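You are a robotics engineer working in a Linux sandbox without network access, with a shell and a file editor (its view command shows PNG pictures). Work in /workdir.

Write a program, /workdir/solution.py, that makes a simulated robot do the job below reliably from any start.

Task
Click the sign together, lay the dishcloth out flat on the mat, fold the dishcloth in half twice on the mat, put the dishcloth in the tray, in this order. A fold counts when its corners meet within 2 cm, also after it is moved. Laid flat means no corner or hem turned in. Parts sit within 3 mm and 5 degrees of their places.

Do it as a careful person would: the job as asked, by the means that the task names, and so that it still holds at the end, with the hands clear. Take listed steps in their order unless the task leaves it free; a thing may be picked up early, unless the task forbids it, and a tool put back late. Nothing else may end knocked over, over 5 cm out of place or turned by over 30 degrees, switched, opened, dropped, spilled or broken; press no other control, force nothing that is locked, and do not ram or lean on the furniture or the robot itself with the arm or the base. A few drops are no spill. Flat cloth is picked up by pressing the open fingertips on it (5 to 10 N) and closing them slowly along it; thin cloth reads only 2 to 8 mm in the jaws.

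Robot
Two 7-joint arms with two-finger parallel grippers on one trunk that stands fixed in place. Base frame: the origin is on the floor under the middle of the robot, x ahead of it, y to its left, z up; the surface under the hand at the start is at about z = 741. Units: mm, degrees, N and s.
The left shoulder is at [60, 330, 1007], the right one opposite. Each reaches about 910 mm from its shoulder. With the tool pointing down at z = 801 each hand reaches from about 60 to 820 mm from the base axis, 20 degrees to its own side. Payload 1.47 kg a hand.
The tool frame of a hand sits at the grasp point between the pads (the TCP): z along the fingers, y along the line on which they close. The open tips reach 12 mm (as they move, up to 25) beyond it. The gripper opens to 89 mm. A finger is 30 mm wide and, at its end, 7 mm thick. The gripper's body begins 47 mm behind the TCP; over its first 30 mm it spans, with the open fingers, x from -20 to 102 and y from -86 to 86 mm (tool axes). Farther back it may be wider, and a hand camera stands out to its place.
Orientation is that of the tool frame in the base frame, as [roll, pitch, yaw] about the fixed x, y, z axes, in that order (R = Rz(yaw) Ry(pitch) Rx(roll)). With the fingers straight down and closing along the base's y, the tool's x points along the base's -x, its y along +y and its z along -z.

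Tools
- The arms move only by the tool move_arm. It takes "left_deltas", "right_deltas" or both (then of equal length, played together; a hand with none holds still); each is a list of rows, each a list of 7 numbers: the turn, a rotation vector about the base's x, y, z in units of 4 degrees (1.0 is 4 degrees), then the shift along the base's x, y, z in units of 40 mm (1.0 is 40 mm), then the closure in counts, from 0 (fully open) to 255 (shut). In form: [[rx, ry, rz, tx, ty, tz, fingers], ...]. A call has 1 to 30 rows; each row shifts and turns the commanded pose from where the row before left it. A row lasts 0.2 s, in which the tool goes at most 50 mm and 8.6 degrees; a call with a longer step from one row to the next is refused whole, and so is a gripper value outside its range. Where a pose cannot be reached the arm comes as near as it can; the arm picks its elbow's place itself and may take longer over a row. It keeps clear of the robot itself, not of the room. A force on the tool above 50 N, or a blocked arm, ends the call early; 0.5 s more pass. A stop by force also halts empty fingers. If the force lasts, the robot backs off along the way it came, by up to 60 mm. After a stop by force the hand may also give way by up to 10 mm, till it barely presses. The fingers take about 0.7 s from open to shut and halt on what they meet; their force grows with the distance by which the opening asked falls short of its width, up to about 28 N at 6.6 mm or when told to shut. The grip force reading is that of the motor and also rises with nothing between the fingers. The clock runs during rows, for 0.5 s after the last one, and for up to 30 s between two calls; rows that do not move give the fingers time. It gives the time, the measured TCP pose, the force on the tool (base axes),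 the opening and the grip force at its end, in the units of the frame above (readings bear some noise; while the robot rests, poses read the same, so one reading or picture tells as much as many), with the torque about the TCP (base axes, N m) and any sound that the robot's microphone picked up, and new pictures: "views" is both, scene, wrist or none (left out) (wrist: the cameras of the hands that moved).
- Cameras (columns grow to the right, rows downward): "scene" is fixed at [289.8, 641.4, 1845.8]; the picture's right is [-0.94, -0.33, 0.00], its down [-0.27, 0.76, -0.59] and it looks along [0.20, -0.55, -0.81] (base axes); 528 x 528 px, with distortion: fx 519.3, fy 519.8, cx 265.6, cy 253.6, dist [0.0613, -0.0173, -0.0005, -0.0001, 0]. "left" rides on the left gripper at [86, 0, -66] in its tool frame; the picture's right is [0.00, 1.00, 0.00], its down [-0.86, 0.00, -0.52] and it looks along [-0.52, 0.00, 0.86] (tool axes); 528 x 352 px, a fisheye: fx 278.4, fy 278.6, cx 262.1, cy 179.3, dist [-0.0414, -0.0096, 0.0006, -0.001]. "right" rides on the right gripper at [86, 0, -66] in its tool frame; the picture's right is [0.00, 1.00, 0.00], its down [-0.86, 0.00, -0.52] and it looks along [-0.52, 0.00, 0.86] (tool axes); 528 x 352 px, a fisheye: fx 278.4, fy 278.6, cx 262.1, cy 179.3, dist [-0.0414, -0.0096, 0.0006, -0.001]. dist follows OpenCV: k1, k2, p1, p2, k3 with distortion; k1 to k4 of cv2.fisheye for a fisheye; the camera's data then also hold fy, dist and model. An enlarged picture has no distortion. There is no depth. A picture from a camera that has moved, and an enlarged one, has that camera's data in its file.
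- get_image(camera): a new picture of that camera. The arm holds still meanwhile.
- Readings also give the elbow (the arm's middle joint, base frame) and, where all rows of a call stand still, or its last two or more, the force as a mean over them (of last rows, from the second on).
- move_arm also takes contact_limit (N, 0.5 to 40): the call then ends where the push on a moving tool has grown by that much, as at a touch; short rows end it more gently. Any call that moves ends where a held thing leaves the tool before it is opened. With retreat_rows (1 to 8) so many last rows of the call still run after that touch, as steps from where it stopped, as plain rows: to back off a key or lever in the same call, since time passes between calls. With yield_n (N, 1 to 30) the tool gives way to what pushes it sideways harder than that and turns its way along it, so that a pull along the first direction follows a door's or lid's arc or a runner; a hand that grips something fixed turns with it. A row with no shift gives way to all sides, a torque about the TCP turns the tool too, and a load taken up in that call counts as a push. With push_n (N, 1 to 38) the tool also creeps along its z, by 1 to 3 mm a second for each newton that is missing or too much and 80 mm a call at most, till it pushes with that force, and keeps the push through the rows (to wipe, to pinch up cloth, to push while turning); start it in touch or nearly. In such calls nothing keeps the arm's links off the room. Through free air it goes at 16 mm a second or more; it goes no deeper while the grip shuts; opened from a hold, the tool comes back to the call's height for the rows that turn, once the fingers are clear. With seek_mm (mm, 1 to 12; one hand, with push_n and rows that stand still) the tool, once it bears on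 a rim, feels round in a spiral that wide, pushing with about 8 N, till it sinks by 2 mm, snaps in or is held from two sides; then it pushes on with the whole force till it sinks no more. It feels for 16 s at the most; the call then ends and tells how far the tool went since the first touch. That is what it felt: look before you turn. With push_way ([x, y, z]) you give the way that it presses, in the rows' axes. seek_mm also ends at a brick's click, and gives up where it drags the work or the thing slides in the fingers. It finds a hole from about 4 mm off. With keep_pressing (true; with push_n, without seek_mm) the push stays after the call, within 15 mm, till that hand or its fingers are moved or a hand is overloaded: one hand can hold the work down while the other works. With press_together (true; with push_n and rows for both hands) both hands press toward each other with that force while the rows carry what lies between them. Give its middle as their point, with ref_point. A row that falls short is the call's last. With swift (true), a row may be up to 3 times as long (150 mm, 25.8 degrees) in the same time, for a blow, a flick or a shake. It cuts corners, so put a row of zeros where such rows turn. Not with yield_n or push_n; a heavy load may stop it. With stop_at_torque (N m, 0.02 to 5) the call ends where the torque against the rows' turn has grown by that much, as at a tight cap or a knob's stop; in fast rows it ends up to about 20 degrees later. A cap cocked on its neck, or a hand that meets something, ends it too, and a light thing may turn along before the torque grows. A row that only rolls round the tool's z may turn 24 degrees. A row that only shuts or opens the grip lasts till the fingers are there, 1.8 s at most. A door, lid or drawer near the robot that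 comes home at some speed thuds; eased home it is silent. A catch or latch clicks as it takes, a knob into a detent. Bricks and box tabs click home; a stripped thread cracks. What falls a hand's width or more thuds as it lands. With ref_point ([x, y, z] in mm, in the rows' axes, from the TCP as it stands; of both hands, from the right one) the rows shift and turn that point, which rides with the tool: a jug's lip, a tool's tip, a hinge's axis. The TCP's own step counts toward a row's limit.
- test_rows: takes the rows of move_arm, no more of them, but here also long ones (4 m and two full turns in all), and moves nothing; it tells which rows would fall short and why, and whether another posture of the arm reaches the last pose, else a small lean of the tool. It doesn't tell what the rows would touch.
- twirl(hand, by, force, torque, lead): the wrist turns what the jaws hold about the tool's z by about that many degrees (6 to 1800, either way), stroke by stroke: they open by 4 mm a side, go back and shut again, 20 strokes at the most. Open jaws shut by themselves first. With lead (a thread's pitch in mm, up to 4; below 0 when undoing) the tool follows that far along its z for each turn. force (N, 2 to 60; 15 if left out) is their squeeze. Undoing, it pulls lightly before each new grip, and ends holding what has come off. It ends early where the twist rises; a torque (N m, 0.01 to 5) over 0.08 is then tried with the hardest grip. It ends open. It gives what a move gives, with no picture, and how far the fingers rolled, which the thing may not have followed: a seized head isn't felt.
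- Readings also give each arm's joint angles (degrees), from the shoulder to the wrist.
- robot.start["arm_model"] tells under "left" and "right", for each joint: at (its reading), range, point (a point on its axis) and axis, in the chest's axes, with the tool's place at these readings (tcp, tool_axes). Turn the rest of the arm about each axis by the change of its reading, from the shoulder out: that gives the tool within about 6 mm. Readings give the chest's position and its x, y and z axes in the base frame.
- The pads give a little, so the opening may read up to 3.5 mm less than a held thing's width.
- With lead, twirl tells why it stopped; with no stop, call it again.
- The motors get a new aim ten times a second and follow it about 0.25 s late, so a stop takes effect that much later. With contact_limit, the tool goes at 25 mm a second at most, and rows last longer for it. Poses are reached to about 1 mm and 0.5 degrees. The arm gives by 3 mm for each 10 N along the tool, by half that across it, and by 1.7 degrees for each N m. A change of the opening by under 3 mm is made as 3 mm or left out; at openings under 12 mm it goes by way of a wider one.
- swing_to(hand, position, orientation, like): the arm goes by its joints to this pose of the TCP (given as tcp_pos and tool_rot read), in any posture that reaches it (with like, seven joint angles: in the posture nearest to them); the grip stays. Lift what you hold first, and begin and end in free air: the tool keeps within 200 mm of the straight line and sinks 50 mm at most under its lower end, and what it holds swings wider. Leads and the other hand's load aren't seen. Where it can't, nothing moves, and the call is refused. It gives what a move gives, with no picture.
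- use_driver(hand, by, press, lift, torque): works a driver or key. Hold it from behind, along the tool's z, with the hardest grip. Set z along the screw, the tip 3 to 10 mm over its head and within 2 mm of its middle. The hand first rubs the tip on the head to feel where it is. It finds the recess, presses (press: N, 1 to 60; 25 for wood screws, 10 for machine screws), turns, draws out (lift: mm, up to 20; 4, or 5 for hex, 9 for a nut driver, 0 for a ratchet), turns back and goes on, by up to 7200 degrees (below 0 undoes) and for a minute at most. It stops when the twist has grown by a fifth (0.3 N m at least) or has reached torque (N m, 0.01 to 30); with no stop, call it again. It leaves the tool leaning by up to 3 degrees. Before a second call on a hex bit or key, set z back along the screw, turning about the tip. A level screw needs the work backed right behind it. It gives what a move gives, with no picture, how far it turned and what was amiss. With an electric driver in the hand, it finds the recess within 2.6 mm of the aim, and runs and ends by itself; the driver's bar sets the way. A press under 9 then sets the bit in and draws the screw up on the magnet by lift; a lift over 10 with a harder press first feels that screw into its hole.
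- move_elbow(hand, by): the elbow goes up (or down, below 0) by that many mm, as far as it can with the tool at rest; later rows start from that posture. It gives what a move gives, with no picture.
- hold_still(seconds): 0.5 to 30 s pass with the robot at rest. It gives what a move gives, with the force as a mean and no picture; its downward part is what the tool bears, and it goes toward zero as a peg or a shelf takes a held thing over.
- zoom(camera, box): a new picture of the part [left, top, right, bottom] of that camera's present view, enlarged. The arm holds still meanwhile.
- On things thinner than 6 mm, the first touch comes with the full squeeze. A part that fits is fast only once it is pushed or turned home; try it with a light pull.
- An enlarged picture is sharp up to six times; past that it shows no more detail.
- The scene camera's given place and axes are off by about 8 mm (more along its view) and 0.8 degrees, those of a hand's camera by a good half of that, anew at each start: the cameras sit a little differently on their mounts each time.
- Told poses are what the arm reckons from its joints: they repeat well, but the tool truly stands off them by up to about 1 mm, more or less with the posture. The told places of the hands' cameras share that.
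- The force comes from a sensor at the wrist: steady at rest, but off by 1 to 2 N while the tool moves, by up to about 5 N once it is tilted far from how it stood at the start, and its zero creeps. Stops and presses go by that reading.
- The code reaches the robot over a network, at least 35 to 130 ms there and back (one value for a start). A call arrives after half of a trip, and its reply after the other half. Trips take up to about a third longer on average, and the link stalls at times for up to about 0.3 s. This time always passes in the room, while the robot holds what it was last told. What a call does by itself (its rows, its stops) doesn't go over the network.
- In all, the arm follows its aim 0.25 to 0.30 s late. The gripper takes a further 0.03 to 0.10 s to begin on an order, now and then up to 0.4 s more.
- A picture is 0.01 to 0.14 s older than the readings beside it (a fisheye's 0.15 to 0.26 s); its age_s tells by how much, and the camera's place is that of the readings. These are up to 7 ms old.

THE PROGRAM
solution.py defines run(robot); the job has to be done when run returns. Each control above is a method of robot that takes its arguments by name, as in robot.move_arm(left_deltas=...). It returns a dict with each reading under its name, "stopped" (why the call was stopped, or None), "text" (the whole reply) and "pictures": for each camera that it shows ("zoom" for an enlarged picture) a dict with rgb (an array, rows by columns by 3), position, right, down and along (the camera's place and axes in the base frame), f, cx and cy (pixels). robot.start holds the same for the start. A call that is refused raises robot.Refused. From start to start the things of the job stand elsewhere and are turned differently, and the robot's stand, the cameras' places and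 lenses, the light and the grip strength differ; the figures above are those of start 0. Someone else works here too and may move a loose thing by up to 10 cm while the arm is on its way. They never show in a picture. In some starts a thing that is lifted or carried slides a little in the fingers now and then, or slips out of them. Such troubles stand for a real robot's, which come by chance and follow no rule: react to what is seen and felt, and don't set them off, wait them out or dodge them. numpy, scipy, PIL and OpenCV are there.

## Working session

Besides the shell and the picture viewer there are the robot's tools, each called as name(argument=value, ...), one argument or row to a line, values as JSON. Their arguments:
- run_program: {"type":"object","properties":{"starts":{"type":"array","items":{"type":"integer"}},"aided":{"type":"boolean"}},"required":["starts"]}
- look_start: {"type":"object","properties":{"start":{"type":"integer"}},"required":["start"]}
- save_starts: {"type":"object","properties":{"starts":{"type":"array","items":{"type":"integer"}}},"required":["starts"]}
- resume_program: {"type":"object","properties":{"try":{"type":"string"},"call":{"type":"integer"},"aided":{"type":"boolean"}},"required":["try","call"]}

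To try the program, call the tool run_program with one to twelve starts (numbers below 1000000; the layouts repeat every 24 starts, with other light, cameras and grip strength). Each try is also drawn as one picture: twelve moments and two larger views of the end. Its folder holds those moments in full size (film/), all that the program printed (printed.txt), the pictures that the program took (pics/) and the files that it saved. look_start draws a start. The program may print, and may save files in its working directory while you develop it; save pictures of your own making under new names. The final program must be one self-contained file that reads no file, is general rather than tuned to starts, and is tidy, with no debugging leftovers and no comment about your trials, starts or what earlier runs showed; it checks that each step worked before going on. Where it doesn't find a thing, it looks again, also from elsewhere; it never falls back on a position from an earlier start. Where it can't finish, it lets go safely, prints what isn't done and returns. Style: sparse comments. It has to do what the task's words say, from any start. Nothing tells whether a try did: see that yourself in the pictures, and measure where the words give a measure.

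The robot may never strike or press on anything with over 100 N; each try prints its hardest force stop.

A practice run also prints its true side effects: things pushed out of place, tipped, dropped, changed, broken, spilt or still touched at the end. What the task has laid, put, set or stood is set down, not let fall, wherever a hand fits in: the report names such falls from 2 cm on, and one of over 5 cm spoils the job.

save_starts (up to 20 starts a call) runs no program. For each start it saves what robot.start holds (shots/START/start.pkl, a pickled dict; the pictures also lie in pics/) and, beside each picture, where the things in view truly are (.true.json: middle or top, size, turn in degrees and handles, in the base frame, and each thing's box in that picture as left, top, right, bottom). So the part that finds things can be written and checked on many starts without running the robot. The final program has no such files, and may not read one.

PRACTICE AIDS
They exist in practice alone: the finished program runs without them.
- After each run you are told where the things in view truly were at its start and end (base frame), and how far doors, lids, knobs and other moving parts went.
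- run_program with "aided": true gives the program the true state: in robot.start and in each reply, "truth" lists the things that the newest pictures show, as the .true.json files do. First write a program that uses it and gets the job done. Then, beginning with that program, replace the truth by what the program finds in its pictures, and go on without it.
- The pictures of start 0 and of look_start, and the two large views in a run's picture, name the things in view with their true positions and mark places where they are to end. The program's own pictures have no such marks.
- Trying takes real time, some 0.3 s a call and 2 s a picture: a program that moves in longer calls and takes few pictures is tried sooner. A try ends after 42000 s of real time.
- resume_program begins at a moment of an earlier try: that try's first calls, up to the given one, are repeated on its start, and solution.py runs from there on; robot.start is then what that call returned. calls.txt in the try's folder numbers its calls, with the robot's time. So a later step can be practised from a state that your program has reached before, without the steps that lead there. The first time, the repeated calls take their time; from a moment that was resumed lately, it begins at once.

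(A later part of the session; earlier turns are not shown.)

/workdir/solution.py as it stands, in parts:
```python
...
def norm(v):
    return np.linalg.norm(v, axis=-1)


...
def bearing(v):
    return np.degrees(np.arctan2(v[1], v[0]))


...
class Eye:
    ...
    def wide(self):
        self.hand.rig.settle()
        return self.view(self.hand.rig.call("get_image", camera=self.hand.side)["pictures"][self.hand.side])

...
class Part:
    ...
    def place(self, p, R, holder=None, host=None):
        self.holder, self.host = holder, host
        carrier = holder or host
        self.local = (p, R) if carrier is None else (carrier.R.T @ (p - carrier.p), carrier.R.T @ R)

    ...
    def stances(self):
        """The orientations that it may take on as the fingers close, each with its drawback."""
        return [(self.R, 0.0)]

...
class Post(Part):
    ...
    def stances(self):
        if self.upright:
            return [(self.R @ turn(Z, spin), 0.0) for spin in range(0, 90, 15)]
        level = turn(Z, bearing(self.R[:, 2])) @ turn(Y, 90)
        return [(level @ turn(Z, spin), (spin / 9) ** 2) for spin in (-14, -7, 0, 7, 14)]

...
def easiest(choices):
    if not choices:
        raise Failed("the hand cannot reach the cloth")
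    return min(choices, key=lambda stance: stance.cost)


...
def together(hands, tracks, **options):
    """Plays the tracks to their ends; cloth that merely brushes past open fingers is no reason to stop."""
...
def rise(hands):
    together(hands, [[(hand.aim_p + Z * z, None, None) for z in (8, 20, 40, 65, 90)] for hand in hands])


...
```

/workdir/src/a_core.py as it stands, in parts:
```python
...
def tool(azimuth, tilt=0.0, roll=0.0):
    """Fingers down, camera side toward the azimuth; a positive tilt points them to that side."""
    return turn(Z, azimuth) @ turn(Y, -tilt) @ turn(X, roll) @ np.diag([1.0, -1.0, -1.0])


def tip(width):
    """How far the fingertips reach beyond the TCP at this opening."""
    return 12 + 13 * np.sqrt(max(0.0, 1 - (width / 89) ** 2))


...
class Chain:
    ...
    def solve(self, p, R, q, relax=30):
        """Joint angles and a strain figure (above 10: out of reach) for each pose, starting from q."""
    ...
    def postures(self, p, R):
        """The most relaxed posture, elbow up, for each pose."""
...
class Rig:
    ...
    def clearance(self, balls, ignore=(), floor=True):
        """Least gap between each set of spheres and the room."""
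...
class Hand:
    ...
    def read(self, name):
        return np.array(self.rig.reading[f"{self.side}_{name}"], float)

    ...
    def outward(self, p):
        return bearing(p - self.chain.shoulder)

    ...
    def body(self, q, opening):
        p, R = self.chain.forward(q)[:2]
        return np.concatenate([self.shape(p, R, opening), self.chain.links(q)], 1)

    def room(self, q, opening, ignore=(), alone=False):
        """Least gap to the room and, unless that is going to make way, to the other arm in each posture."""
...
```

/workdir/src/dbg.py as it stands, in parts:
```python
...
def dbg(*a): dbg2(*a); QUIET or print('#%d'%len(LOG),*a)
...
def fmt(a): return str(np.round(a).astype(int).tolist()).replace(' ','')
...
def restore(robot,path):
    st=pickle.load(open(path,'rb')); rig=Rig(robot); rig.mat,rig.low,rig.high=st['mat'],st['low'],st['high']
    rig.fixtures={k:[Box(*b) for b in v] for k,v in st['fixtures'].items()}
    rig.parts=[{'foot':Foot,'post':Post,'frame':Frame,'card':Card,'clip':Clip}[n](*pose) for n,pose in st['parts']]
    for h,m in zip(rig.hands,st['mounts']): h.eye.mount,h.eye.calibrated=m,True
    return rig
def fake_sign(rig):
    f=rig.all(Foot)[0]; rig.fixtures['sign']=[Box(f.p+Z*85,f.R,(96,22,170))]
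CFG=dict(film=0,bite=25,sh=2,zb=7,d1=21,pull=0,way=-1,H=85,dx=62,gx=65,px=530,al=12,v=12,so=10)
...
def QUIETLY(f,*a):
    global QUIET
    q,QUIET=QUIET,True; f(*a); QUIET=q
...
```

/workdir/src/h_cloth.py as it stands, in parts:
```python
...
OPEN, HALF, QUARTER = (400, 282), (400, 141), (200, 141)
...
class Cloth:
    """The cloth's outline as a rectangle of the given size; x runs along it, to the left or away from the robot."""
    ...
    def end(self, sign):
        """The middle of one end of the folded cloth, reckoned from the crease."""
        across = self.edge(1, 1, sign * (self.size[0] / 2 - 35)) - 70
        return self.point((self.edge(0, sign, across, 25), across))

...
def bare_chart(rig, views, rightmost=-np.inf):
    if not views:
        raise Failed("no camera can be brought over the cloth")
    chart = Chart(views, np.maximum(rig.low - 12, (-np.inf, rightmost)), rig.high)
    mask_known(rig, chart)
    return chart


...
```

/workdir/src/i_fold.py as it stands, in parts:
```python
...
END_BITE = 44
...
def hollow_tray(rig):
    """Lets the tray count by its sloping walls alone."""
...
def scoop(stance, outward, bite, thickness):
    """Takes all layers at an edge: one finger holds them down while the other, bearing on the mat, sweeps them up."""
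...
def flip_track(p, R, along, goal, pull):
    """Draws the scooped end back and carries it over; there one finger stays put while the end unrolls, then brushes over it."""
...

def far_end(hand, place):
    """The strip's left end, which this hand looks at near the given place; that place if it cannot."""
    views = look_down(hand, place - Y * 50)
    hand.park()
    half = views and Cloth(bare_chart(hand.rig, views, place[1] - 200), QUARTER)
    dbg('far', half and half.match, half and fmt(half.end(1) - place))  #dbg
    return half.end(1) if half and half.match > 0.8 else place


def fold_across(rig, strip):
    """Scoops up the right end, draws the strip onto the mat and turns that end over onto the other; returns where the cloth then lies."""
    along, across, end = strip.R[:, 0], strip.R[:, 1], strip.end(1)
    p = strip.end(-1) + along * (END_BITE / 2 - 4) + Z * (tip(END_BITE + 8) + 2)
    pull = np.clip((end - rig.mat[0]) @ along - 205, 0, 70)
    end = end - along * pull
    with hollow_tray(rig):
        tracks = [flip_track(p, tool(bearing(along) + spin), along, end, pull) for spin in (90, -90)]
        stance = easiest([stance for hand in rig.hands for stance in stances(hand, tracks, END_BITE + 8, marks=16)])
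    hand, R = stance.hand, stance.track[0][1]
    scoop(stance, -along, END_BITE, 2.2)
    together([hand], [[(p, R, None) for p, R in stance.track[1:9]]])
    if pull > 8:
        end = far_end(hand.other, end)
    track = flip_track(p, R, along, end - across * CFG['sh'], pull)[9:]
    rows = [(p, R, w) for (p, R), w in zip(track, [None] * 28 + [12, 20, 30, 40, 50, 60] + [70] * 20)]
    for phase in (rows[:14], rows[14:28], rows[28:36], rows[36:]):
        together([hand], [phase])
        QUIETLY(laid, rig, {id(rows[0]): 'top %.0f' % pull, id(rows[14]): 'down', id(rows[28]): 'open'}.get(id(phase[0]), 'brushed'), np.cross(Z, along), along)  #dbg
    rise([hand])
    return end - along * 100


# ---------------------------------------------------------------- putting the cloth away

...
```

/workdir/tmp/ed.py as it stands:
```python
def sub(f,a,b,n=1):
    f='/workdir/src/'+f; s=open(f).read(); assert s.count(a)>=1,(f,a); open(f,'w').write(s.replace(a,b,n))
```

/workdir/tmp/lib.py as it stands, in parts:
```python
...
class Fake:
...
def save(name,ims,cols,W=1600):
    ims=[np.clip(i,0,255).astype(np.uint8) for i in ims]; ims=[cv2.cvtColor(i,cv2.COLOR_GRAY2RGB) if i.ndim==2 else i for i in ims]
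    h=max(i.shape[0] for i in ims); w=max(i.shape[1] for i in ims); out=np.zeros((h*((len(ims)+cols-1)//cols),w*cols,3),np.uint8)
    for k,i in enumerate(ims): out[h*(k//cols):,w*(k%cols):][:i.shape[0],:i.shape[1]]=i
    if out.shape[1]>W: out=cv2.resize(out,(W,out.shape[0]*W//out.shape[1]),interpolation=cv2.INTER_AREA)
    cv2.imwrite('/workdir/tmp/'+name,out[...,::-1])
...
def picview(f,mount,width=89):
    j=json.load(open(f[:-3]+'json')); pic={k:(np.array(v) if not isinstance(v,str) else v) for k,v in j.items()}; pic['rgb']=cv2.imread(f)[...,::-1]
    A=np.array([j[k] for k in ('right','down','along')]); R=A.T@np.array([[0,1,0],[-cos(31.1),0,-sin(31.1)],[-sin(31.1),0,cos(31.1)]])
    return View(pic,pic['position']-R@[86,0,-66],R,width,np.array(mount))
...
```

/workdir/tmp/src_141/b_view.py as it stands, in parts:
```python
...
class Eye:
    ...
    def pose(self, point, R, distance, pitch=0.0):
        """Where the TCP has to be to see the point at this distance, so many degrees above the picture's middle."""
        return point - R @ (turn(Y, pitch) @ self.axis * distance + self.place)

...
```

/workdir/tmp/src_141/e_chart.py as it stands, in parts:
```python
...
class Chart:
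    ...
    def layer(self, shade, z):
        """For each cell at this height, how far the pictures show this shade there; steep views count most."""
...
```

```bash
cd /workdir && ls runs/142_start81/pics | grep png | tr '\n' ' '; cat > tmp/t81.py <<'E'
exec(open('/workdir/tmp/lib.py').read())
rig=restore(Fake(9),'/workdir/states/81.pkl'); fake_sign(rig)
fs=sorted(glob.glob('/workdir/runs/142_start81/pics/*_[lr]*t.png'))
fs=[f for f in fs if int(f.split('/')[-1][:3])>100][:2]; print(fs)
views=[picview(f,(rig.left if 'left' in f else rig.right).eye.mount) for f in fs]
ch=bare_chart(rig,views); strip=Cloth(ch,HALF); M=rig.mat[0]
print(strip.match,strip.yaw,strip.end(1)-M,strip.end(-1)-M)
along=strip.R[:,0]; e=strip.end(1); p=strip.end(-1)+along*18+Z*(tip(52)+2)
with hollow_tray(rig):
    hand=rig.right; tr=flip_track(p,tool(strip.yaw-90),along,e,0); marks=np.linspace(0,len(tr)-1,16).astype(int)
    q,w=hand.chain.postures(tr[0][0]+Z*60,tr[0][1]); S=[];G=[]
    for i in marks:
        q,s=hand.chain.solve(tr[i][0][None],tr[i][1][None],q,relax=6); S.append(s[0]); G.append(rig.clearance(hand.body(q,52),floor=False)[0])
    print(np.round(S),np.round(G),q.round())
print([(q.name,q.p.round()) for q in rig.parts])
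save('a.png',[v.rgb for v in views]+[255*ch.layer('cloth',742)[::-1,::-1][150:,200:620]],3)
E
rm -f tmp/a.png; python tmp/t81.py
```

```text
000_left.png 000_right.png 000_scene.png 006_left.png 013_right.png 014_scene.png 032_left.png 040_right.png 041_scene.png 063_left.png 071_right.png 072_scene.png 075_right.png 079_right.png 108_left.png 115_right.png 116_scene.png 122_left.png 127_right.png 128_scene.png 133_left.png 139_right.png 140_scene.png 141_scene.png ['/workdir/runs/142_start81/pics/108_left.png', '/workdir/runs/142_start81/pics/115_right.png']
0.86050504 96.5 [ -7.98 199.29   0.  ] [  36.53 -192.36    0.  ]
[0. 0. 0. 0. 0. 0. 0. 0. 0. 0. 0. 0. 0. 0. 0. 0.] [-2. 14. 14. 41. 78. 86. 86. 86. 82. 77. 49. 46. 59. 67. 64. 60.] [[ 48.  29.  -1. 110.   1.  41.  41.]]
[('foot', array([667., -49., 740.])), ('card', array([623.,  84., 748.])), ('clip', array([721., 139., 740.])), ('frame', array([ 617., -347.,  740.])), ('post', array([ 410., -126.,  750.])), ('post', array([ 405., -278.,  750.]))]
```

```bash
cd /workdir && grep -n "far" -B3 runs/142_start91/log.txt | cut -c1-150; sed -n 78,86p runs/142_start91/calls.txt | cut -c1-250; cat > tmp/t81.py <<'E'
exec(open('/workdir/tmp/lib.py').read())
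rig=restore(Fake(19),'/workdir/states/91.pkl'); fake_sign(rig); M=rig.mat[0]
q,_=rig.right.chain.postures(M+[20,-190,55],tool(0)); rig.reading=dict(rig.reading); rig.reading['right_joint angles']=q[0]
hand=rig.left; place=M+[20,155,0]
for az in (0,hand.outward(place),-30,-50):
  for tilt in (31,40,50):
    R=tool(az,tilt); p=hand.eye.pose(place,R,400,12); qq,s=hand.chain.postures(p,R); print(az,tilt,p.round(),s.round(1),hand.room(qq,89).round(),hand.room(qq,89,alone=True).round())
E
python tmp/t81.py
```

```text
18-#78 miss 10.0 roll 2.14 [497.6 -77.7 764.4] [-3.2  1.9 10.7]
19-#79 miss -3.2 roll 2.64 [497.6 -78.5 764.2] [-2.1  0.2  9.9]
20-#81 scoop 6.1 5.7
21:#82 far [] []
78 145.8 s move_arm
79 147.7 s move_arm
80 151.5 s move_arm
81 153.3 s move_arm
82 155.5 s move_arm
83 158.9 s move_arm
84 158.9 s get_image
85 162.4 s move_arm
86 162.4 s get_image
0 31 [ 388.  205. 1032.] [0.1] [85.] [85.]
0 40 [ 344.  205. 1009.] [2.6] [71.] [71.]
0 50 [300. 205. 976.] [4.2] [-5.] [-5.]
-15.486262481082276 31 [ 393.  238. 1032.] [0.1] [86.] [86.]
-15.486262481082276 40 [ 350.  249. 1009.] [4.5] [86.] [86.]
-15.486262481082276 50 [308. 261. 976.] [12.1] [43.] [43.]
-30 31 [ 405.  266. 1032.] [0.1] [86.] [86.]
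-30 40 [ 367.  288. 1009.] [2.9] [86.] [86.]
-30 50 [329. 310. 976.] [4.5] [-29.] [-29.]
-50 31 [ 432.  299. 1032.] [0.3] [86.] [86.]
-50 40 [ 404.  333. 1009.] [0.6] [86.] [86.]
-50 50 [376. 367. 976.] [1.2] [44.] [44.]
```

```bash
cd /workdir && cat > tmp/p.py <<'E'
from ed import sub
s=open('../src/i_fold.py').read()
a=s.index('def far_end'); b=s.index('# ---------------------------------------------------------------- putting')
s=s[:a]+'''def far_end(hand, place):
    """The strip's left end, which the camera of the lifting hand sees near the given place."""
    stub = Cloth(bare_chart(hand.rig, [hand.eye.wide()], place[1] - 110), (110, 141))
    dbg('far', hand.side, round(float(stub.match), 2), stub.yaw, fmt(stub.end(1) - place))  #dbg
    return stub.end(1) if stub.match > 0.6 and norm(stub.end(1) - place) < 30 else place


def fold_across(rig, strip):
    """Scoops up the right end, draws the strip onto the mat and turns that end over onto the other; returns where the cloth then lies."""
    along, across, end = strip.R[:, 0], strip.R[:, 1], strip.end(1)
    p = strip.end(-1) + along * (END_BITE / 2 - 4) + Z * (tip(END_BITE + 8) + 2)
    pull = np.clip((end - rig.mat[0]) @ along - 205, 0, 70)
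    end = end - along * pull
    with hollow_tray(rig):
        tracks = [flip_track(p, tool(bearing(along) + spin), along, end, pull) for spin in (90, -90)]
        stance = easiest([stance for hand in rig.hands for stance in stances(hand, tracks, END_BITE + 8, marks=16)])
    hand = stance.hand
    scoop(stance, -along, END_BITE, 2.2)
    together([hand], [[(p, R, None) for p, R in stance.track[1:23]]])
    QUIETLY(laid, rig, 'top %.0f' % pull, np.cross(Z, along), along)  #dbg
    shift = far_end(hand, end) - end - across * CFG['sh']
    openings = [None] * 14 + [12, 20, 30, 40, 50, 60] + [70] * 20
    rows = [(p + shift * min(1, i / 8), R, w) for i, ((p, R), w) in enumerate(zip(stance.track[23:], openings))]
    for phase in (rows[:14], rows[14:22], rows[22:]):
        together([hand], [phase])
        QUIETLY(laid, rig, {id(rows[0]): 'down', id(rows[14]): 'open'}.get(id(phase[0]), 'brushed'), np.cross(Z, along), along)  #dbg
    rise([hand])
    return end + shift - along * 100


'''+s[b:]
open('../src/i_fold.py','w').write(s)
sub('dbg.py','sh=2','sh=4'); sub('dbg.py','d1=21','d1=22')
E
cd tmp && python p.py && cd .. ; echo '* sh=4' > dev/cfgs.txt; ./mk.sh e69; python -c "import ast;ast.parse(open('solution.py').read())"
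```

```text
(no output)
```

run_program(
  starts=[72,73,74,75,76,78,79,82,85,90,91,94],
  aided=true,
)

```text
start 72: the program ran to its end; ended at 229 s after 129 calls; force stops 0; side effects: none; picture: runs/143_start72/film.png
truly, at the start (base frame, mm): card frame middle [678.0, -317.0, 769.0], turned -164.0 degrees; offer card middle [693.0, 149.0, 778.0], turned -87.0 degrees; header clip middle [689.0, 272.0, 755.0], turned 82.0 degrees; sign post middle [685.0, -209.0, 749.0], turned 176.0 degrees; sign post middle [670.0, -111.0, 749.0], turned 98.0 degrees; dishcloth middle [458.0, 253.0, 739.0], its own corners [[316.0, 462.0, 741.0], [273.0, 199.0, 674.0], [592.0, 52.0, 742.0], [691.0, 315.0, 741.0]], 100% lying open; mat top [490.0, -100.0, 741.0], turned -90.0 degrees; show tray top [545.0, -543.0, 744.0], turned -80.0 degrees
truly, at the end (base frame, mm): card frame middle [678.0, -317.0, 769.0], turned -164.0 degrees; offer card middle [693.0, 149.0, 778.0], turned -87.0 degrees; header clip middle [689.0, 272.0, 755.0], turned 82.0 degrees; sign post middle [685.0, -211.0, 749.0], turned -94.0 degrees; sign post middle [670.0, -111.0, 749.0], turned 98.0 degrees; dishcloth middle [567.0, -518.0, 751.0], its own corners [[618.0, -422.0, 763.0], [615.0, -424.0, 761.0], [613.0, -414.0, 775.0], [605.0, -416.0, 770.0]], 26% lying open; mat top [490.0, -100.0, 741.0], turned -90.0 degrees; show tray top [545.0, -544.0, 744.0], turned -80.0 degrees; tray middle [545.0, -544.0, 772.0], turned -80.0 degrees

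start 73: the program ran to its end; ended at 237 s after 130 calls; force stops 0; side effects: none; picture: runs/143_start73/film.png
truly, at the start (base frame, mm): card frame middle [697.0, -111.0, 769.0], turned 155.0 degrees; offer card middle [720.0, 269.0, 778.0], turned -76.0 degrees; header clip middle [720.0, 394.0, 755.0], turned -136.0 degrees; sign post middle [685.0, 221.0, 750.0], turned -93.0 degrees; sign post middle [765.0, 160.0, 749.0], turned -97.0 degrees; dishcloth middle [477.0, 346.0, 741.0], its own corners [[274.0, 496.0, 736.0], [271.0, 214.0, 738.0], [672.0, 204.0, 741.0], [676.0, 479.0, 741.0]], 100% lying open; mat top [490.0, 0.0, 741.0], turned -90.0 degrees; show tray top [533.0, -393.0, 744.0], turned -91.0 degrees; card block middle [718.0, 269.0, 750.0], turned -76.0 degrees; tray middle [533.0, -393.0, 771.0], turned -91.0 degrees; sign foot middle [715.0, 100.0, 752.0], turned -90.0 degrees
truly, at the end (base frame, mm): card frame middle [697.0, -111.0, 769.0], turned 155.0 degrees; offer card middle [719.0, 269.0, 778.0], turned -74.0 degrees; header clip middle [720.0, 394.0, 755.0], turned -136.0 degrees; sign post middle [633.0, 321.0, 749.0], turned -79.0 degrees; sign post middle [765.0, 160.0, 749.0], turned -97.0 degrees; dishcloth middle [479.0, -371.0, 751.0], its own corners [[536.0, -281.0, 768.0], [529.0, -279.0, 772.0], [530.0, -275.0, 776.0], [532.0, -277.0, 770.0]], 26% lying open; mat top [490.0, 0.0, 741.0], turned -90.0 degrees; show tray top [533.0, -393.0, 744.0], turned -91.0 degrees; tray middle [533.0, -393.0, 771.0], turned -91.0 degrees

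start 74: the program ran to its end; ended at 230 s after 128 calls; force stops 0; side effects: none; picture: runs/143_start74/film.png
truly, at the start (base frame, mm): card frame middle [746.0, -218.0, 768.0], turned 42.0 degrees; offer card middle [724.0, 163.0, 778.0], turned -62.0 degrees; header clip middle [749.0, 254.0, 755.0], turned -138.0 degrees; sign post middle [667.0, -189.0, 749.0], turned -68.0 degrees; dishcloth middle [449.0, 237.0, 739.0], its own corners [[273.0, 397.0, 711.0], [276.0, 119.0, 690.0], [634.0, 90.0, 742.0], [655.0, 361.0, 741.0]], 95% lying open; mat top [490.0, -100.0, 741.0], turned -90.0 degrees; show tray top [610.0, -449.0, 744.0], turned -94.0 degrees; card block middle [723.0, 162.0, 750.0], turned -62.0 degrees; sign foot middle [715.0, 0.0, 752.0], turned -90.0 degrees
truly, at the end (base frame, mm): card frame middle [746.0, -218.0, 768.0], turned 42.0 degrees; offer card middle [724.0, 163.0, 778.0], turned -62.0 degrees; header clip middle [749.0, 254.0, 755.0], turned -138.0 degrees; sign post middle [615.0, 199.0, 749.0], turned 124.0 degrees; sign post middle [667.0, -189.0, 749.0], turned -68.0 degrees; dishcloth middle [548.0, -424.0, 751.0], its own corners [[593.0, -336.0, 772.0], [592.0, -336.0, 768.0], [597.0, -328.0, 780.0], [600.0, -330.0, 774.0]], 27% lying open; mat top [490.0, -100.0, 741.0], turned -90.0 degrees; show tray top [610.0, -449.0, 744.0], turned -94.0 degrees; tray middle [610.0, -449.0, 771.0], turned -94.0 degrees

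start 75: the program ran to its end; ended at 252 s after 138 calls; force stops 0; side effects: none; picture: runs/143_start75/film.png
truly, at the start (base frame, mm): card frame middle [620.0, -316.0, 769.0], turned -156.0 degrees; offer card middle [679.0, 106.0, 778.0], turned -88.0 degrees; header clip middle [637.0, 122.0, 755.0], turned -90.0 degrees; sign post middle [657.0, -143.0, 749.0], turned 165.0 degrees; sign post middle [663.0, -226.0, 749.0], turned -94.0 degrees; dishcloth middle [408.0, 213.0, 740.0], its own corners [[218.0, 345.0, 702.0], [217.0, 64.0, 725.0], [614.0, 87.0, 741.0], [593.0, 368.0, 741.0]], 100% lying open; mat top [440.0, -150.0, 741.0], turned -90.0 degrees; show tray top [544.0, -545.0, 744.0], turned -101.0 degrees; card block middle [677.0, 106.0, 750.0], turned -88.0 degrees; sign foot middle [665.0, -50.0, 752.0], turned -90.0 degrees; leaflet middle [838.0, -18.0, 873.0], turned -98.0 degrees
truly, at the end (base frame, mm): card frame middle [620.0, -316.0, 769.0], turned -156.0 degrees; offer card middle [679.0, 106.0, 778.0], turned -88.0 degrees; header clip middle [637.0, 122.0, 755.0], turned -90.0 degrees; sign post middle [657.0, -143.0, 749.0], turned 165.0 degrees; sign post middle [663.0, -226.0, 749.0], turned -94.0 degrees; dishcloth middle [475.0, -507.0, 752.0], its own corners [[523.0, -429.0, 781.0], [518.0, -420.0, 780.0], [533.0, -419.0, 782.0], [536.0, -423.0, 774.0]], 25% lying open; mat top [440.0, -150.0, 741.0], turned -90.0 degrees; show tray top [544.0, -545.0, 744.0], turned -101.0 degrees; tray middle [544.0, -545.0, 771.0], turned -101.0 degrees

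start 76: the program ran to its end; ended at 273 s after 147 calls; force stops 0; side effects: none; picture: runs/143_start76/film.png
truly, at the start (base frame, mm): card frame middle [619.0, -209.0, 769.0], turned 18.0 degrees; offer card middle [644.0, 78.0, 778.0], turned -92.0 degrees; header clip middle [706.0, 148.0, 755.0], turned 96.0 degrees; sign post middle [659.0, -328.0, 749.0], turned 115.0 degrees; sign post middle [742.0, -320.0, 749.0], turned -153.0 degrees; dishcloth middle [402.0, 270.0, 739.0], its own corners [[249.0, 472.0, 741.0], [223.0, 204.0, 671.0], [547.0, 77.0, 742.0], [631.0, 345.0, 741.0]], 100% lying open; mat top [440.0, -150.0, 741.0], turned -90.0 degrees; show tray top [490.0, -585.0, 744.0], turned -92.0 degrees
truly, at the end (base frame, mm): card frame middle [619.0, -209.0, 769.0], turned 18.0 degrees; offer card middle [644.0, 78.0, 778.0], turned -92.0 degrees; header clip middle [706.0, 148.0, 755.0], turned 96.0 degrees; sign post middle [659.0, -328.0, 749.0], turned 115.0 degrees; sign post middle [742.0, -320.0, 749.0], turned -153.0 degrees; dishcloth middle [426.0, -560.0, 751.0], its own corners [[498.0, -477.0, 761.0], [498.0, -481.0, 756.0], [491.0, -470.0, 771.0], [494.0, -470.0, 768.0]], 27% lying open; mat top [440.0, -150.0, 741.0], turned -90.0 degrees; show tray top [490.0, -585.0, 744.0], turned -92.0 degrees; tray middle [490.0, -585.0, 771.0], turned -92.0 degrees

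start 78: the program ran to its end; ended at 258 s after 135 calls; force stops 0; side effects: none; picture: runs/143_start78/film.png
truly, at the start (base frame, mm): card frame middle [730.0, -184.0, 768.0], turned 11.0 degrees; offer card middle [705.0, 273.0, 778.0], turned -88.0 degrees; header clip middle [632.0, 271.0, 755.0], turned 58.0 degrees; sign post middle [732.0, 163.0, 749.0], turned -108.0 degrees; sign post middle [698.0, 32.0, 749.0], turned -12.0 degrees; dishcloth middle [421.0, 375.0, 740.0], its own corners [[241.0, 553.0, 741.0], [213.0, 275.0, 709.0], [593.0, 205.0, 742.0], [638.0, 483.0, 741.0]], 100% lying open; mat top [440.0, 50.0, 741.0], turned -90.0 degrees; show tray top [475.0, -394.0, 744.0], turned -90.0 degrees; tray middle [475.0, -394.0, 771.0], turned -90.0 degrees; sign foot middle [665.0, 150.0, 752.0], turned -90.0 degrees; card block middle [703.0, 273.0, 750.0], turned -88.0 degrees
truly, at the end (base frame, mm): card frame middle [730.0, -184.0, 768.0], turned 11.0 degrees; offer card middle [705.0, 273.0, 778.0], turned -88.0 degrees; header clip middle [632.0, 271.0, 755.0], turned 58.0 degrees; sign post middle [732.0, 163.0, 749.0], turned -108.0 degrees; sign post middle [698.0, 32.0, 749.0], turned -12.0 degrees; dishcloth middle [443.0, -375.0, 751.0], its own corners [[497.0, -285.0, 766.0], [497.0, -285.0, 763.0], [508.0, -280.0, 768.0], [509.0, -281.0, 763.0]], 27% lying open; mat top [440.0, 50.0, 741.0], turned -90.0 degrees; show tray top [475.0, -394.0, 744.0], turned -90.0 degrees; tray middle [475.0, -394.0, 771.0], turned -90.0 degrees

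start 79: the program ran to its end; ended at 244 s after 133 calls; force stops 0; side effects: none; picture: runs/143_start79/film.png
truly, at the start (base frame, mm): card frame middle [712.0, -244.0, 768.0], turned 175.0 degrees; offer card middle [581.0, 219.0, 778.0], turned -60.0 degrees; header clip middle [592.0, 334.0, 755.0], turned -137.0 degrees; sign post middle [651.0, -147.0, 749.0], turned -98.0 degrees; sign post middle [597.0, -94.0, 749.0], turned 95.0 degrees; dishcloth middle [361.0, 337.0, 739.0], its own corners [[212.0, 542.0, 741.0], [173.0, 276.0, 679.0], [502.0, 141.0, 742.0], [592.0, 407.0, 741.0]], 100% lying open; mat top [390.0, -50.0, 741.0], turned -90.0 degrees; show tray top [499.0, -434.0, 744.0], turned -95.0 degrees; card block middle [579.0, 218.0, 750.0], turned -60.0 degrees; sign foot middle [615.0, 50.0, 752.0], turned -90.0 degrees; leaflet middle [812.0, 90.0, 873.0], turned -90.0 degrees
truly, at the end (base frame, mm): card frame middle [712.0, -244.0, 768.0], turned 175.0 degrees; offer card middle [581.0, 219.0, 778.0], turned -60.0 degrees; header clip middle [585.0, 335.0, 755.0], turned -144.0 degrees; sign post middle [651.0, -147.0, 749.0], turned -98.0 degrees; sign post middle [597.0, -94.0, 749.0], turned 95.0 degrees; dishcloth middle [437.0, -415.0, 751.0], its own corners [[492.0, -331.0, 764.0], [485.0, -323.0, 765.0], [485.0, -315.0, 776.0], [488.0, -317.0, 770.0]], 27% lying open; mat top [390.0, -50.0, 741.0], turned -90.0 degrees; show tray top [499.0, -434.0, 744.0], turned -95.0 degrees; tray middle [499.0, -434.0, 771.0], turned -95.0 degrees

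start 82: the program ran to its end; ended at 224 s after 128 calls; force stops 0; side effects: none; picture: runs/143_start82/film.png
truly, at the start (base frame, mm): card frame middle [700.0, -240.0, 768.0], turned -79.0 degrees; offer card middle [743.0, 162.0, 778.0], turned -100.0 degrees; header clip middle [721.0, 269.0, 755.0], turned -3.0 degrees; sign post middle [676.0, -98.0, 750.0], turned -20.0 degrees; sign post middle [767.0, -70.0, 749.0], turned 109.0 degrees; dishcloth middle [461.0, 312.0, 740.0], its own corners [[267.0, 431.0, 698.0], [274.0, 153.0, 736.0], [673.0, 198.0, 741.0], [637.0, 477.0, 741.0]], 100% lying open; mat top [490.0, -50.0, 741.0], turned -90.0 degrees; show tray top [592.0, -472.0, 744.0], turned -91.0 degrees; sign foot middle [715.0, 50.0, 752.0], turned -90.0 degrees
truly, at the end (base frame, mm): card frame middle [700.0, -240.0, 768.0], turned -79.0 degrees; offer card middle [743.0, 162.0, 778.0], turned -100.0 degrees; header clip middle [721.0, 269.0, 755.0], turned -3.0 degrees; sign post middle [676.0, -98.0, 750.0], turned -20.0 degrees; sign post middle [767.0, -70.0, 749.0], turned 109.0 degrees; dishcloth middle [528.0, -449.0, 751.0], its own corners [[581.0, -361.0, 770.0], [580.0, -361.0, 767.0], [580.0, -352.0, 778.0], [584.0, -355.0, 773.0]], 26% lying open; mat top [490.0, -50.0, 741.0], turned -90.0 degrees; show tray top [592.0, -472.0, 744.0], turned -91.0 degrees; tray middle [592.0, -472.0, 771.0], turned -91.0 degrees

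start 85: the program ran to its end; ended at 231 s after 127 calls; force stops 0; side effects: none; picture: runs/143_start85/film.png
truly, at the start (base frame, mm): card frame middle [709.0, -202.0, 768.0], turned -128.0 degrees; offer card middle [615.0, 223.0, 778.0], turned -64.0 degrees; header clip middle [547.0, 405.0, 755.0], turned 57.0 degrees; sign post middle [599.0, -66.0, 775.0], turned -109.0 degrees; sign post middle [591.0, -142.0, 749.0], turned -141.0 degrees; dishcloth middle [373.0, 349.0, 742.0], its own corners [[222.0, 549.0, 741.0], [165.0, 282.0, 697.0], [521.0, 160.0, 742.0], [585.0, 426.0, 751.0]], 100% lying open; mat top [390.0, -50.0, 741.0], turned -90.0 degrees; show tray top [501.0, -437.0, 744.0], turned -84.0 degrees; card block middle [613.0, 223.0, 750.0], turned -64.0 degrees; sign foot middle [615.0, 50.0, 752.0], turned -90.0 degrees; tray middle [501.0, -437.0, 771.0], turned -84.0 degrees; leaflet middle [774.0, 87.0, 873.0], turned -91.0 degrees
truly, at the end (base frame, mm): card frame middle [709.0, -202.0, 768.0], turned -128.0 degrees; offer card middle [615.0, 223.0, 778.0], turned -64.0 degrees; header clip middle [547.0, 405.0, 755.0], turned 57.0 degrees; sign post middle [599.0, -66.0, 775.0], turned -109.0 degrees; sign post middle [591.0, -142.0, 749.0], turned -141.0 degrees; dishcloth middle [443.0, -425.0, 750.0], its own corners [[492.0, -331.0, 761.0], [490.0, -331.0, 759.0], [490.0, -322.0, 771.0], [493.0, -323.0, 767.0]], 26% lying open; mat top [390.0, -50.0, 741.0], turned -90.0 degrees; show tray top [501.0, -437.0, 744.0], turned -84.0 degrees; tray middle [501.0, -437.0, 772.0], turned -84.0 degrees

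start 90: the program ran to its end; ended at 240 s after 133 calls; force stops 0; side effects: none; picture: runs/143_start90/film.png
truly, at the start (base frame, mm): card frame middle [701.0, 25.0, 768.0], turned 112.0 degrees; offer card middle [765.0, 292.0, 778.0], turned -102.0 degrees; header clip middle [727.0, 407.0, 755.0], turned -135.0 degrees; sign post middle [688.0, 313.0, 749.0], turned -3.0 degrees; sign post middle [674.0, -82.0, 750.0], turned 31.0 degrees; dishcloth middle [455.0, 448.0, 739.0], its own corners [[269.0, 574.0, 696.0], [268.0, 294.0, 726.0], [664.0, 328.0, 741.0], [637.0, 608.0, 741.0]], 100% lying open; mat top [490.0, 50.0, 741.0], turned -90.0 degrees; show tray top [561.0, -386.0, 744.0], turned -88.0 degrees; sign foot middle [715.0, 150.0, 752.0], turned -90.0 degrees; card block middle [763.0, 292.0, 750.0], turned -102.0 degrees
truly, at the end (base frame, mm): card frame middle [701.0, 25.0, 768.0], turned 112.0 degrees; offer card middle [765.0, 292.0, 778.0], turned -102.0 degrees; header clip middle [727.0, 407.0, 755.0], turned -135.0 degrees; sign post middle [688.0, 313.0, 749.0], turned -3.0 degrees; sign post middle [674.0, -82.0, 750.0], turned 31.0 degrees; dishcloth middle [509.0, -372.0, 750.0], its own corners [[563.0, -278.0, 763.0], [562.0, -278.0, 761.0], [568.0, -272.0, 765.0], [570.0, -275.0, 760.0]], 27% lying open; mat top [490.0, 50.0, 741.0], turned -90.0 degrees; show tray top [561.0, -386.0, 744.0], turned -88.0 degrees; tray middle [561.0, -386.0, 771.0], turned -88.0 degrees

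start 91: the program ran to its end; ended at 248 s after 136 calls; force stops 0; side effects: none; picture: runs/143_start91/film.png
truly, at the start (base frame, mm): card frame middle [669.0, -75.0, 768.0], turned -85.0 degrees; offer card middle [709.0, 313.0, 778.0], turned -87.0 degrees; header clip middle [718.0, 443.0, 755.0], turned -23.0 degrees; sign post middle [704.0, 47.0, 749.0], turned 46.0 degrees; sign post middle [780.0, -97.0, 749.0], turned -25.0 degrees; dishcloth middle [473.0, 459.0, 740.0], its own corners [[259.0, 562.0, 708.0], [298.0, 286.0, 741.0], [694.0, 361.0, 741.0], [638.0, 637.0, 741.0]], 100% lying open; mat top [490.0, 50.0, 741.0], turned -90.0 degrees; show tray top [551.0, -321.0, 744.0], turned -99.0 degrees; tray middle [551.0, -321.0, 771.0], turned -99.0 degrees
truly, at the end (base frame, mm): card frame middle [669.0, -75.0, 768.0], turned -85.0 degrees; offer card middle [709.0, 313.0, 778.0], turned -87.0 degrees; header clip middle [718.0, 443.0, 755.0], turned -23.0 degrees; sign post middle [704.0, 47.0, 749.0], turned 46.0 degrees; sign post middle [780.0, -97.0, 749.0], turned -25.0 degrees; dishcloth middle [493.0, -293.0, 751.0], its own corners [[555.0, -208.0, 769.0], [556.0, -212.0, 763.0], [565.0, -208.0, 769.0], [567.0, -207.0, 768.0]], 27% lying open; mat top [490.0, 50.0, 741.0], turned -90.0 degrees; show tray top [551.0, -321.0, 744.0], turned -99.0 degrees; tray middle [551.0, -321.0, 771.0], turned -99.0 degrees

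start 94: the program ran to its end; ended at 236 s after 129 calls; force stops 0; side effects: none; picture: runs/143_start94/film.png
truly, at the start (base frame, mm): card frame middle [702.0, -204.0, 768.0], turned -170.0 degrees; offer card middle [639.0, 302.0, 778.0], turned -62.0 degrees; header clip middle [679.0, 409.0, 755.0], turned 107.0 degrees; sign post middle [761.0, -99.0, 749.0], turned -139.0 degrees; sign post middle [645.0, -81.0, 749.0], turned -127.0 degrees; dishcloth middle [405.0, 338.0, 739.0], its own corners [[227.0, 515.0, 731.0], [223.0, 237.0, 686.0], [576.0, 168.0, 742.0], [620.0, 446.0, 741.0]], 100% lying open; mat top [440.0, 0.0, 741.0], turned -90.0 degrees; show tray top [540.0, -423.0, 744.0], turned -98.0 degrees; card block middle [637.0, 301.0, 750.0], turned -62.0 degrees; tray middle [540.0, -423.0, 771.0], turned -98.0 degrees; sign foot middle [665.0, 100.0, 752.0], turned -90.0 degrees
truly, at the end (base frame, mm): card frame middle [702.0, -204.0, 768.0], turned -170.0 degrees; offer card middle [639.0, 302.0, 778.0], turned -62.0 degrees; header clip middle [679.0, 409.0, 755.0], turned 107.0 degrees; sign post middle [761.0, -99.0, 749.0], turned -139.0 degrees; sign post middle [645.0, -81.0, 749.0], turned -127.0 degrees; dishcloth middle [481.0, -399.0, 751.0], its own corners [[544.0, -313.0, 763.0], [538.0, -313.0, 763.0], [539.0, -303.0, 777.0], [541.0, -305.0, 770.0]], 27% lying open; mat top [440.0, 0.0, 741.0], turned -90.0 degrees; show tray top [540.0, -423.0, 744.0], turned -98.0 degrees; tray middle [540.0, -423.0, 771.0], turned -98.0 degrees
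```

```bash
cd /workdir && python tmp/coll.py 143; grep -h "far\|FAILED" runs/143_start*/log.txt | head -40
```

```text
143:72 sh4 [11,-6][5,-10] p0 sc 8/7 6/5 B [12,6,3] | Q [[10,-6,-1],[8,-5,2],[10,0,6]] 12 dy 3 | [6,-4,7] - | T [[8,-1,-5],[0,-10,-14],[-4,-9,-12]] 17 m0.89
143:73 sh4 [-1,-6][5,-8] p18 sc 6/6 7/4 B [5,-9,13] | Q [[0,-7,-1],[2,-6,2],[6,-10,14]] 18 dy 26 | [5,-11,14] - | T [[-2,-2,-6],[2,-4,-4],[-5,-7,-8]] 12 m0.92
143:74 sh4 [-2,-5][4,-7] p61 sc 6/6 6/4 B [22,-4,11] | Q [[-2,-6,-1],[19,0,2],[22,-2,11]] 27 dy 5 | [20,-5,11] - | T [[-3,-2,-6],[6,-7,-12],[5,-7,-8]] 15 m0.91
143:75 sh4 [1,-4][5,-6] p24 sc 8/6 7/4 B [16,-10,13] | Q [[1,-4,-2],[13,-2,1],[16,-9,13]] 23 dy 0 | [17,-10,12] - | T [[-3,-4,-8],[15,1,-2],[11,-9,-1]] 19 m0.86
143:76 sh4 [-2,-2][3,-7] p3 sc 7/7 7/6 B [7,11,3] | Q [[-3,-2,-1],[2,-1,2],[9,7,8]] 17 dy 2 | [6,3,9] - | T [[-3,0,-3],[-7,-11,-15],[-7,-7,-10]] 20 m0.95
143:78 sh4 [0,-5][6,-7] p0 sc 6/6 7/4 B [17,-4,12] | Q [[1,-5,-1],[13,-2,2],[18,-5,15]] 24 dy 14 | [16,-6,13] - | T [[-1,-1,-5],[11,-5,-5],[11,-5,-2]] 13 m0.93
143:79 sh4 [0,-1][5,-6] p25 sc 9/7 8/4 B [13,-12,12] | Q [[0,-2,-2],[8,-3,1],[14,-11,12]] 21 dy 0 | [8,-19,13] - | T [[-3,-2,-6],[1,-8,-11],[-4,-17,-12]] 21 m0.91
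143:82 sh4 [-2,-4][3,-7] p0 sc 6/6 7/4 B [15,-8,10] | Q [[-1,-5,-1],[12,-1,2],[15,-7,10]] 20 dy 0 | [13,-7,10] - | T [[-4,-4,-5],[1,-9,-11],[0,-9,-8]] 14 m0.90
143:85 sh4 [-2,-5][4,-8] p16 sc 8/6 5/4 B [13,5,2] | Q [[-2,-4,-1],[10,-2,2],[19,3,4]] 23 dy 0 | [14,-1,3] - | T [[-3,-2,-4],[2,-9,-12],[0,-9,-10]] 15 m0.92
143:90 sh4 [-3,-5][4,-7] p0 sc 7/6 5/4 B [14,-6,13] | Q [[-2,-5,0],[10,-3,3],[14,-5,13]] 21 dy 31 | [12,-8,12] - | T [[-2,-3,-5],[7,-5,-4],[6,-6,-2]] 9 m0.91
143:91 sh4 [-2,-3][4,-10] p46 sc 6/6 6/5 B [13,-1,9] | Q [[-1,-4,-1],[10,-3,2],[13,0,9]] 18 dy 18 | [11,-1,9] - | T [[-2,1,-1],[9,-4,-6],[10,0,0]] 13 m0.89
143:94 sh4 [1,-6][5,-8] p0 sc 7/6 8/4 B [14,-8,8] | Q [[1,-6,-1],[10,-6,2],[14,-7,8]] 18 dy 0 | [11,-13,8] - | T [[-2,-2,-7],[2,-10,-14],[-4,-10,-14]] 18 m0.90
#78 far right 0.9 102.0 [-3,-8,0]
#80 far left 0.89 90.5 [-2,-12,0]
#79 far right 0.93 97.0 [-20,-8,0]
#80 far right 0.9 92.5 [-8,-11,0]
#99 far right 0.92 89.5 [-3,-7,0]
#84 far left 0.91 92.5 [-6,-9,0]
#84 far right 0.85 93.0 [-7,-15,0]
#78 far right 0.94 93.0 [-6,-6,0]
#78 far right 0.82 97.0 [-1,-20,0]
#83 far left 0.93 94.5 [-6,-7,0]
#84 far left 0.9 89.5 [-9,-9,0]
#79 far right 0.95 92.5 [-2,-6,0]
```

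```bash
cd /workdir && for s in 72 73 74 75 76 78 79 82 85 90 91 94; do f=runs/143_start$s/log.txt; echo $s $(grep " strip \[" $f | tail -1| cut -d' ' -f3 | cut -c1-26) $(grep " top " $f | awk '{print "pull",$3,$5}') $(grep " quarter \[" $f | tail -1 | cut -d' ' -f3| cut -c1-26) $(grep " far " $f| cut -d' ' -f3-); done; ls runs/143_start74/pics | grep png | tr '\n' ' '
```

```text
72 [[24,203,1],[33,211,2],[12 pull 0 y205 [[25,197,1],[33,205,2],[27 right 0.9 102.0 [-3,-8,0]
73 [[71,220,1],[70,226,2],[89 pull 18 y197 [[67,213,1],[66,220,2],[65 left 0.89 90.5 [-2,-12,0]
74 [[51,272,0],[48,277,1],[10 pull 61 y203 [[49,201,1],[46,206,2],[27 right 0.93 97.0 [-20,-8,0]
75 [[62,231,1],[63,235,2],[97 pull 24 y198 [[60,192,1],[60,196,3],[47 right 0.9 92.5 [-8,-11,0]
76 [[80,201,1],[78,203,2],[81 pull 3 y194 [[80,191,1],[77,193,2],[75 right 0.92 89.5 [-3,-7,0]
78 [[68,201,1],[68,206,2],[92 pull 0 y198 [[65,205,1],[65,210,2],[52 left 0.91 92.5 [-6,-9,0]
79 [[57,235,1],[57,236,2],[10 pull 25 y194 [[58,189,1],[58,191,3],[50 right 0.85 93.0 [-7,-15,0]
82 [[66,202,1],[64,206,2],[95 pull 0 y201 [[62,194,1],[60,199,2],[48 right 0.94 93.0 [-6,-6,0]
85 [[50,224,1],[47,229,1],[11 pull 16 y192 [[53,188,1],[50,192,2],[41 right 0.82 97.0 [-1,-20,0]
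90 [[62,204,1],[59,209,1],[97 pull 0 y202 [[59,225,1],[56,230,1],[46 left 0.93 94.5 [-6,-7,0]
91 [[85,246,0],[83,249,1],[73 pull 46 y190 [[82,203,1],[81,207,2],[71 left 0.9 89.5 [-9,-9,0]
94 [[65,202,1],[66,208,2],[94 pull 0 y204 [[64,195,1],[64,201,2],[55 right 0.95 92.5 [-2,-6,0]
000_left.png 000_right.png 000_scene.png 006_left.png 013_right.png 014_scene.png 032_left.png 040_right.png 041_scene.png 044_right.png 048_right.png 079_left.png 085_right.png 086_scene.png 097_scene.png 099_right.png 101_scene.png 103_scene.png 105_scene.png 111_right.png 115_right.png 119_left.png 124_right.png 125_scene.png 126_zoom.png 135_scene.png 138_scene.png 147_right.png 150_right.png 151_scene.png 152_zoom.png 
```

```bash
cd /workdir && cat > tmp/p.py <<'E'
from ed import sub
sub('i_fold.py','''    shift = far_end(hand, end) - end - across * CFG['sh']
''','''    shift = along * ((far_end(hand, end) - end) @ along) + across * (0.14 * pull - CFG['sh'])
''')
sub('dbg.py','sh=4','sh=3.5'); sub('dbg.py','d1=22','d1=17')
E
cd tmp && python p.py && cd .. ; ./fin.sh; python -c "import ast;ast.parse(open('solution.py').read())"; wc solution.py
```

```text
 2096 12971 98307 solution.py
```

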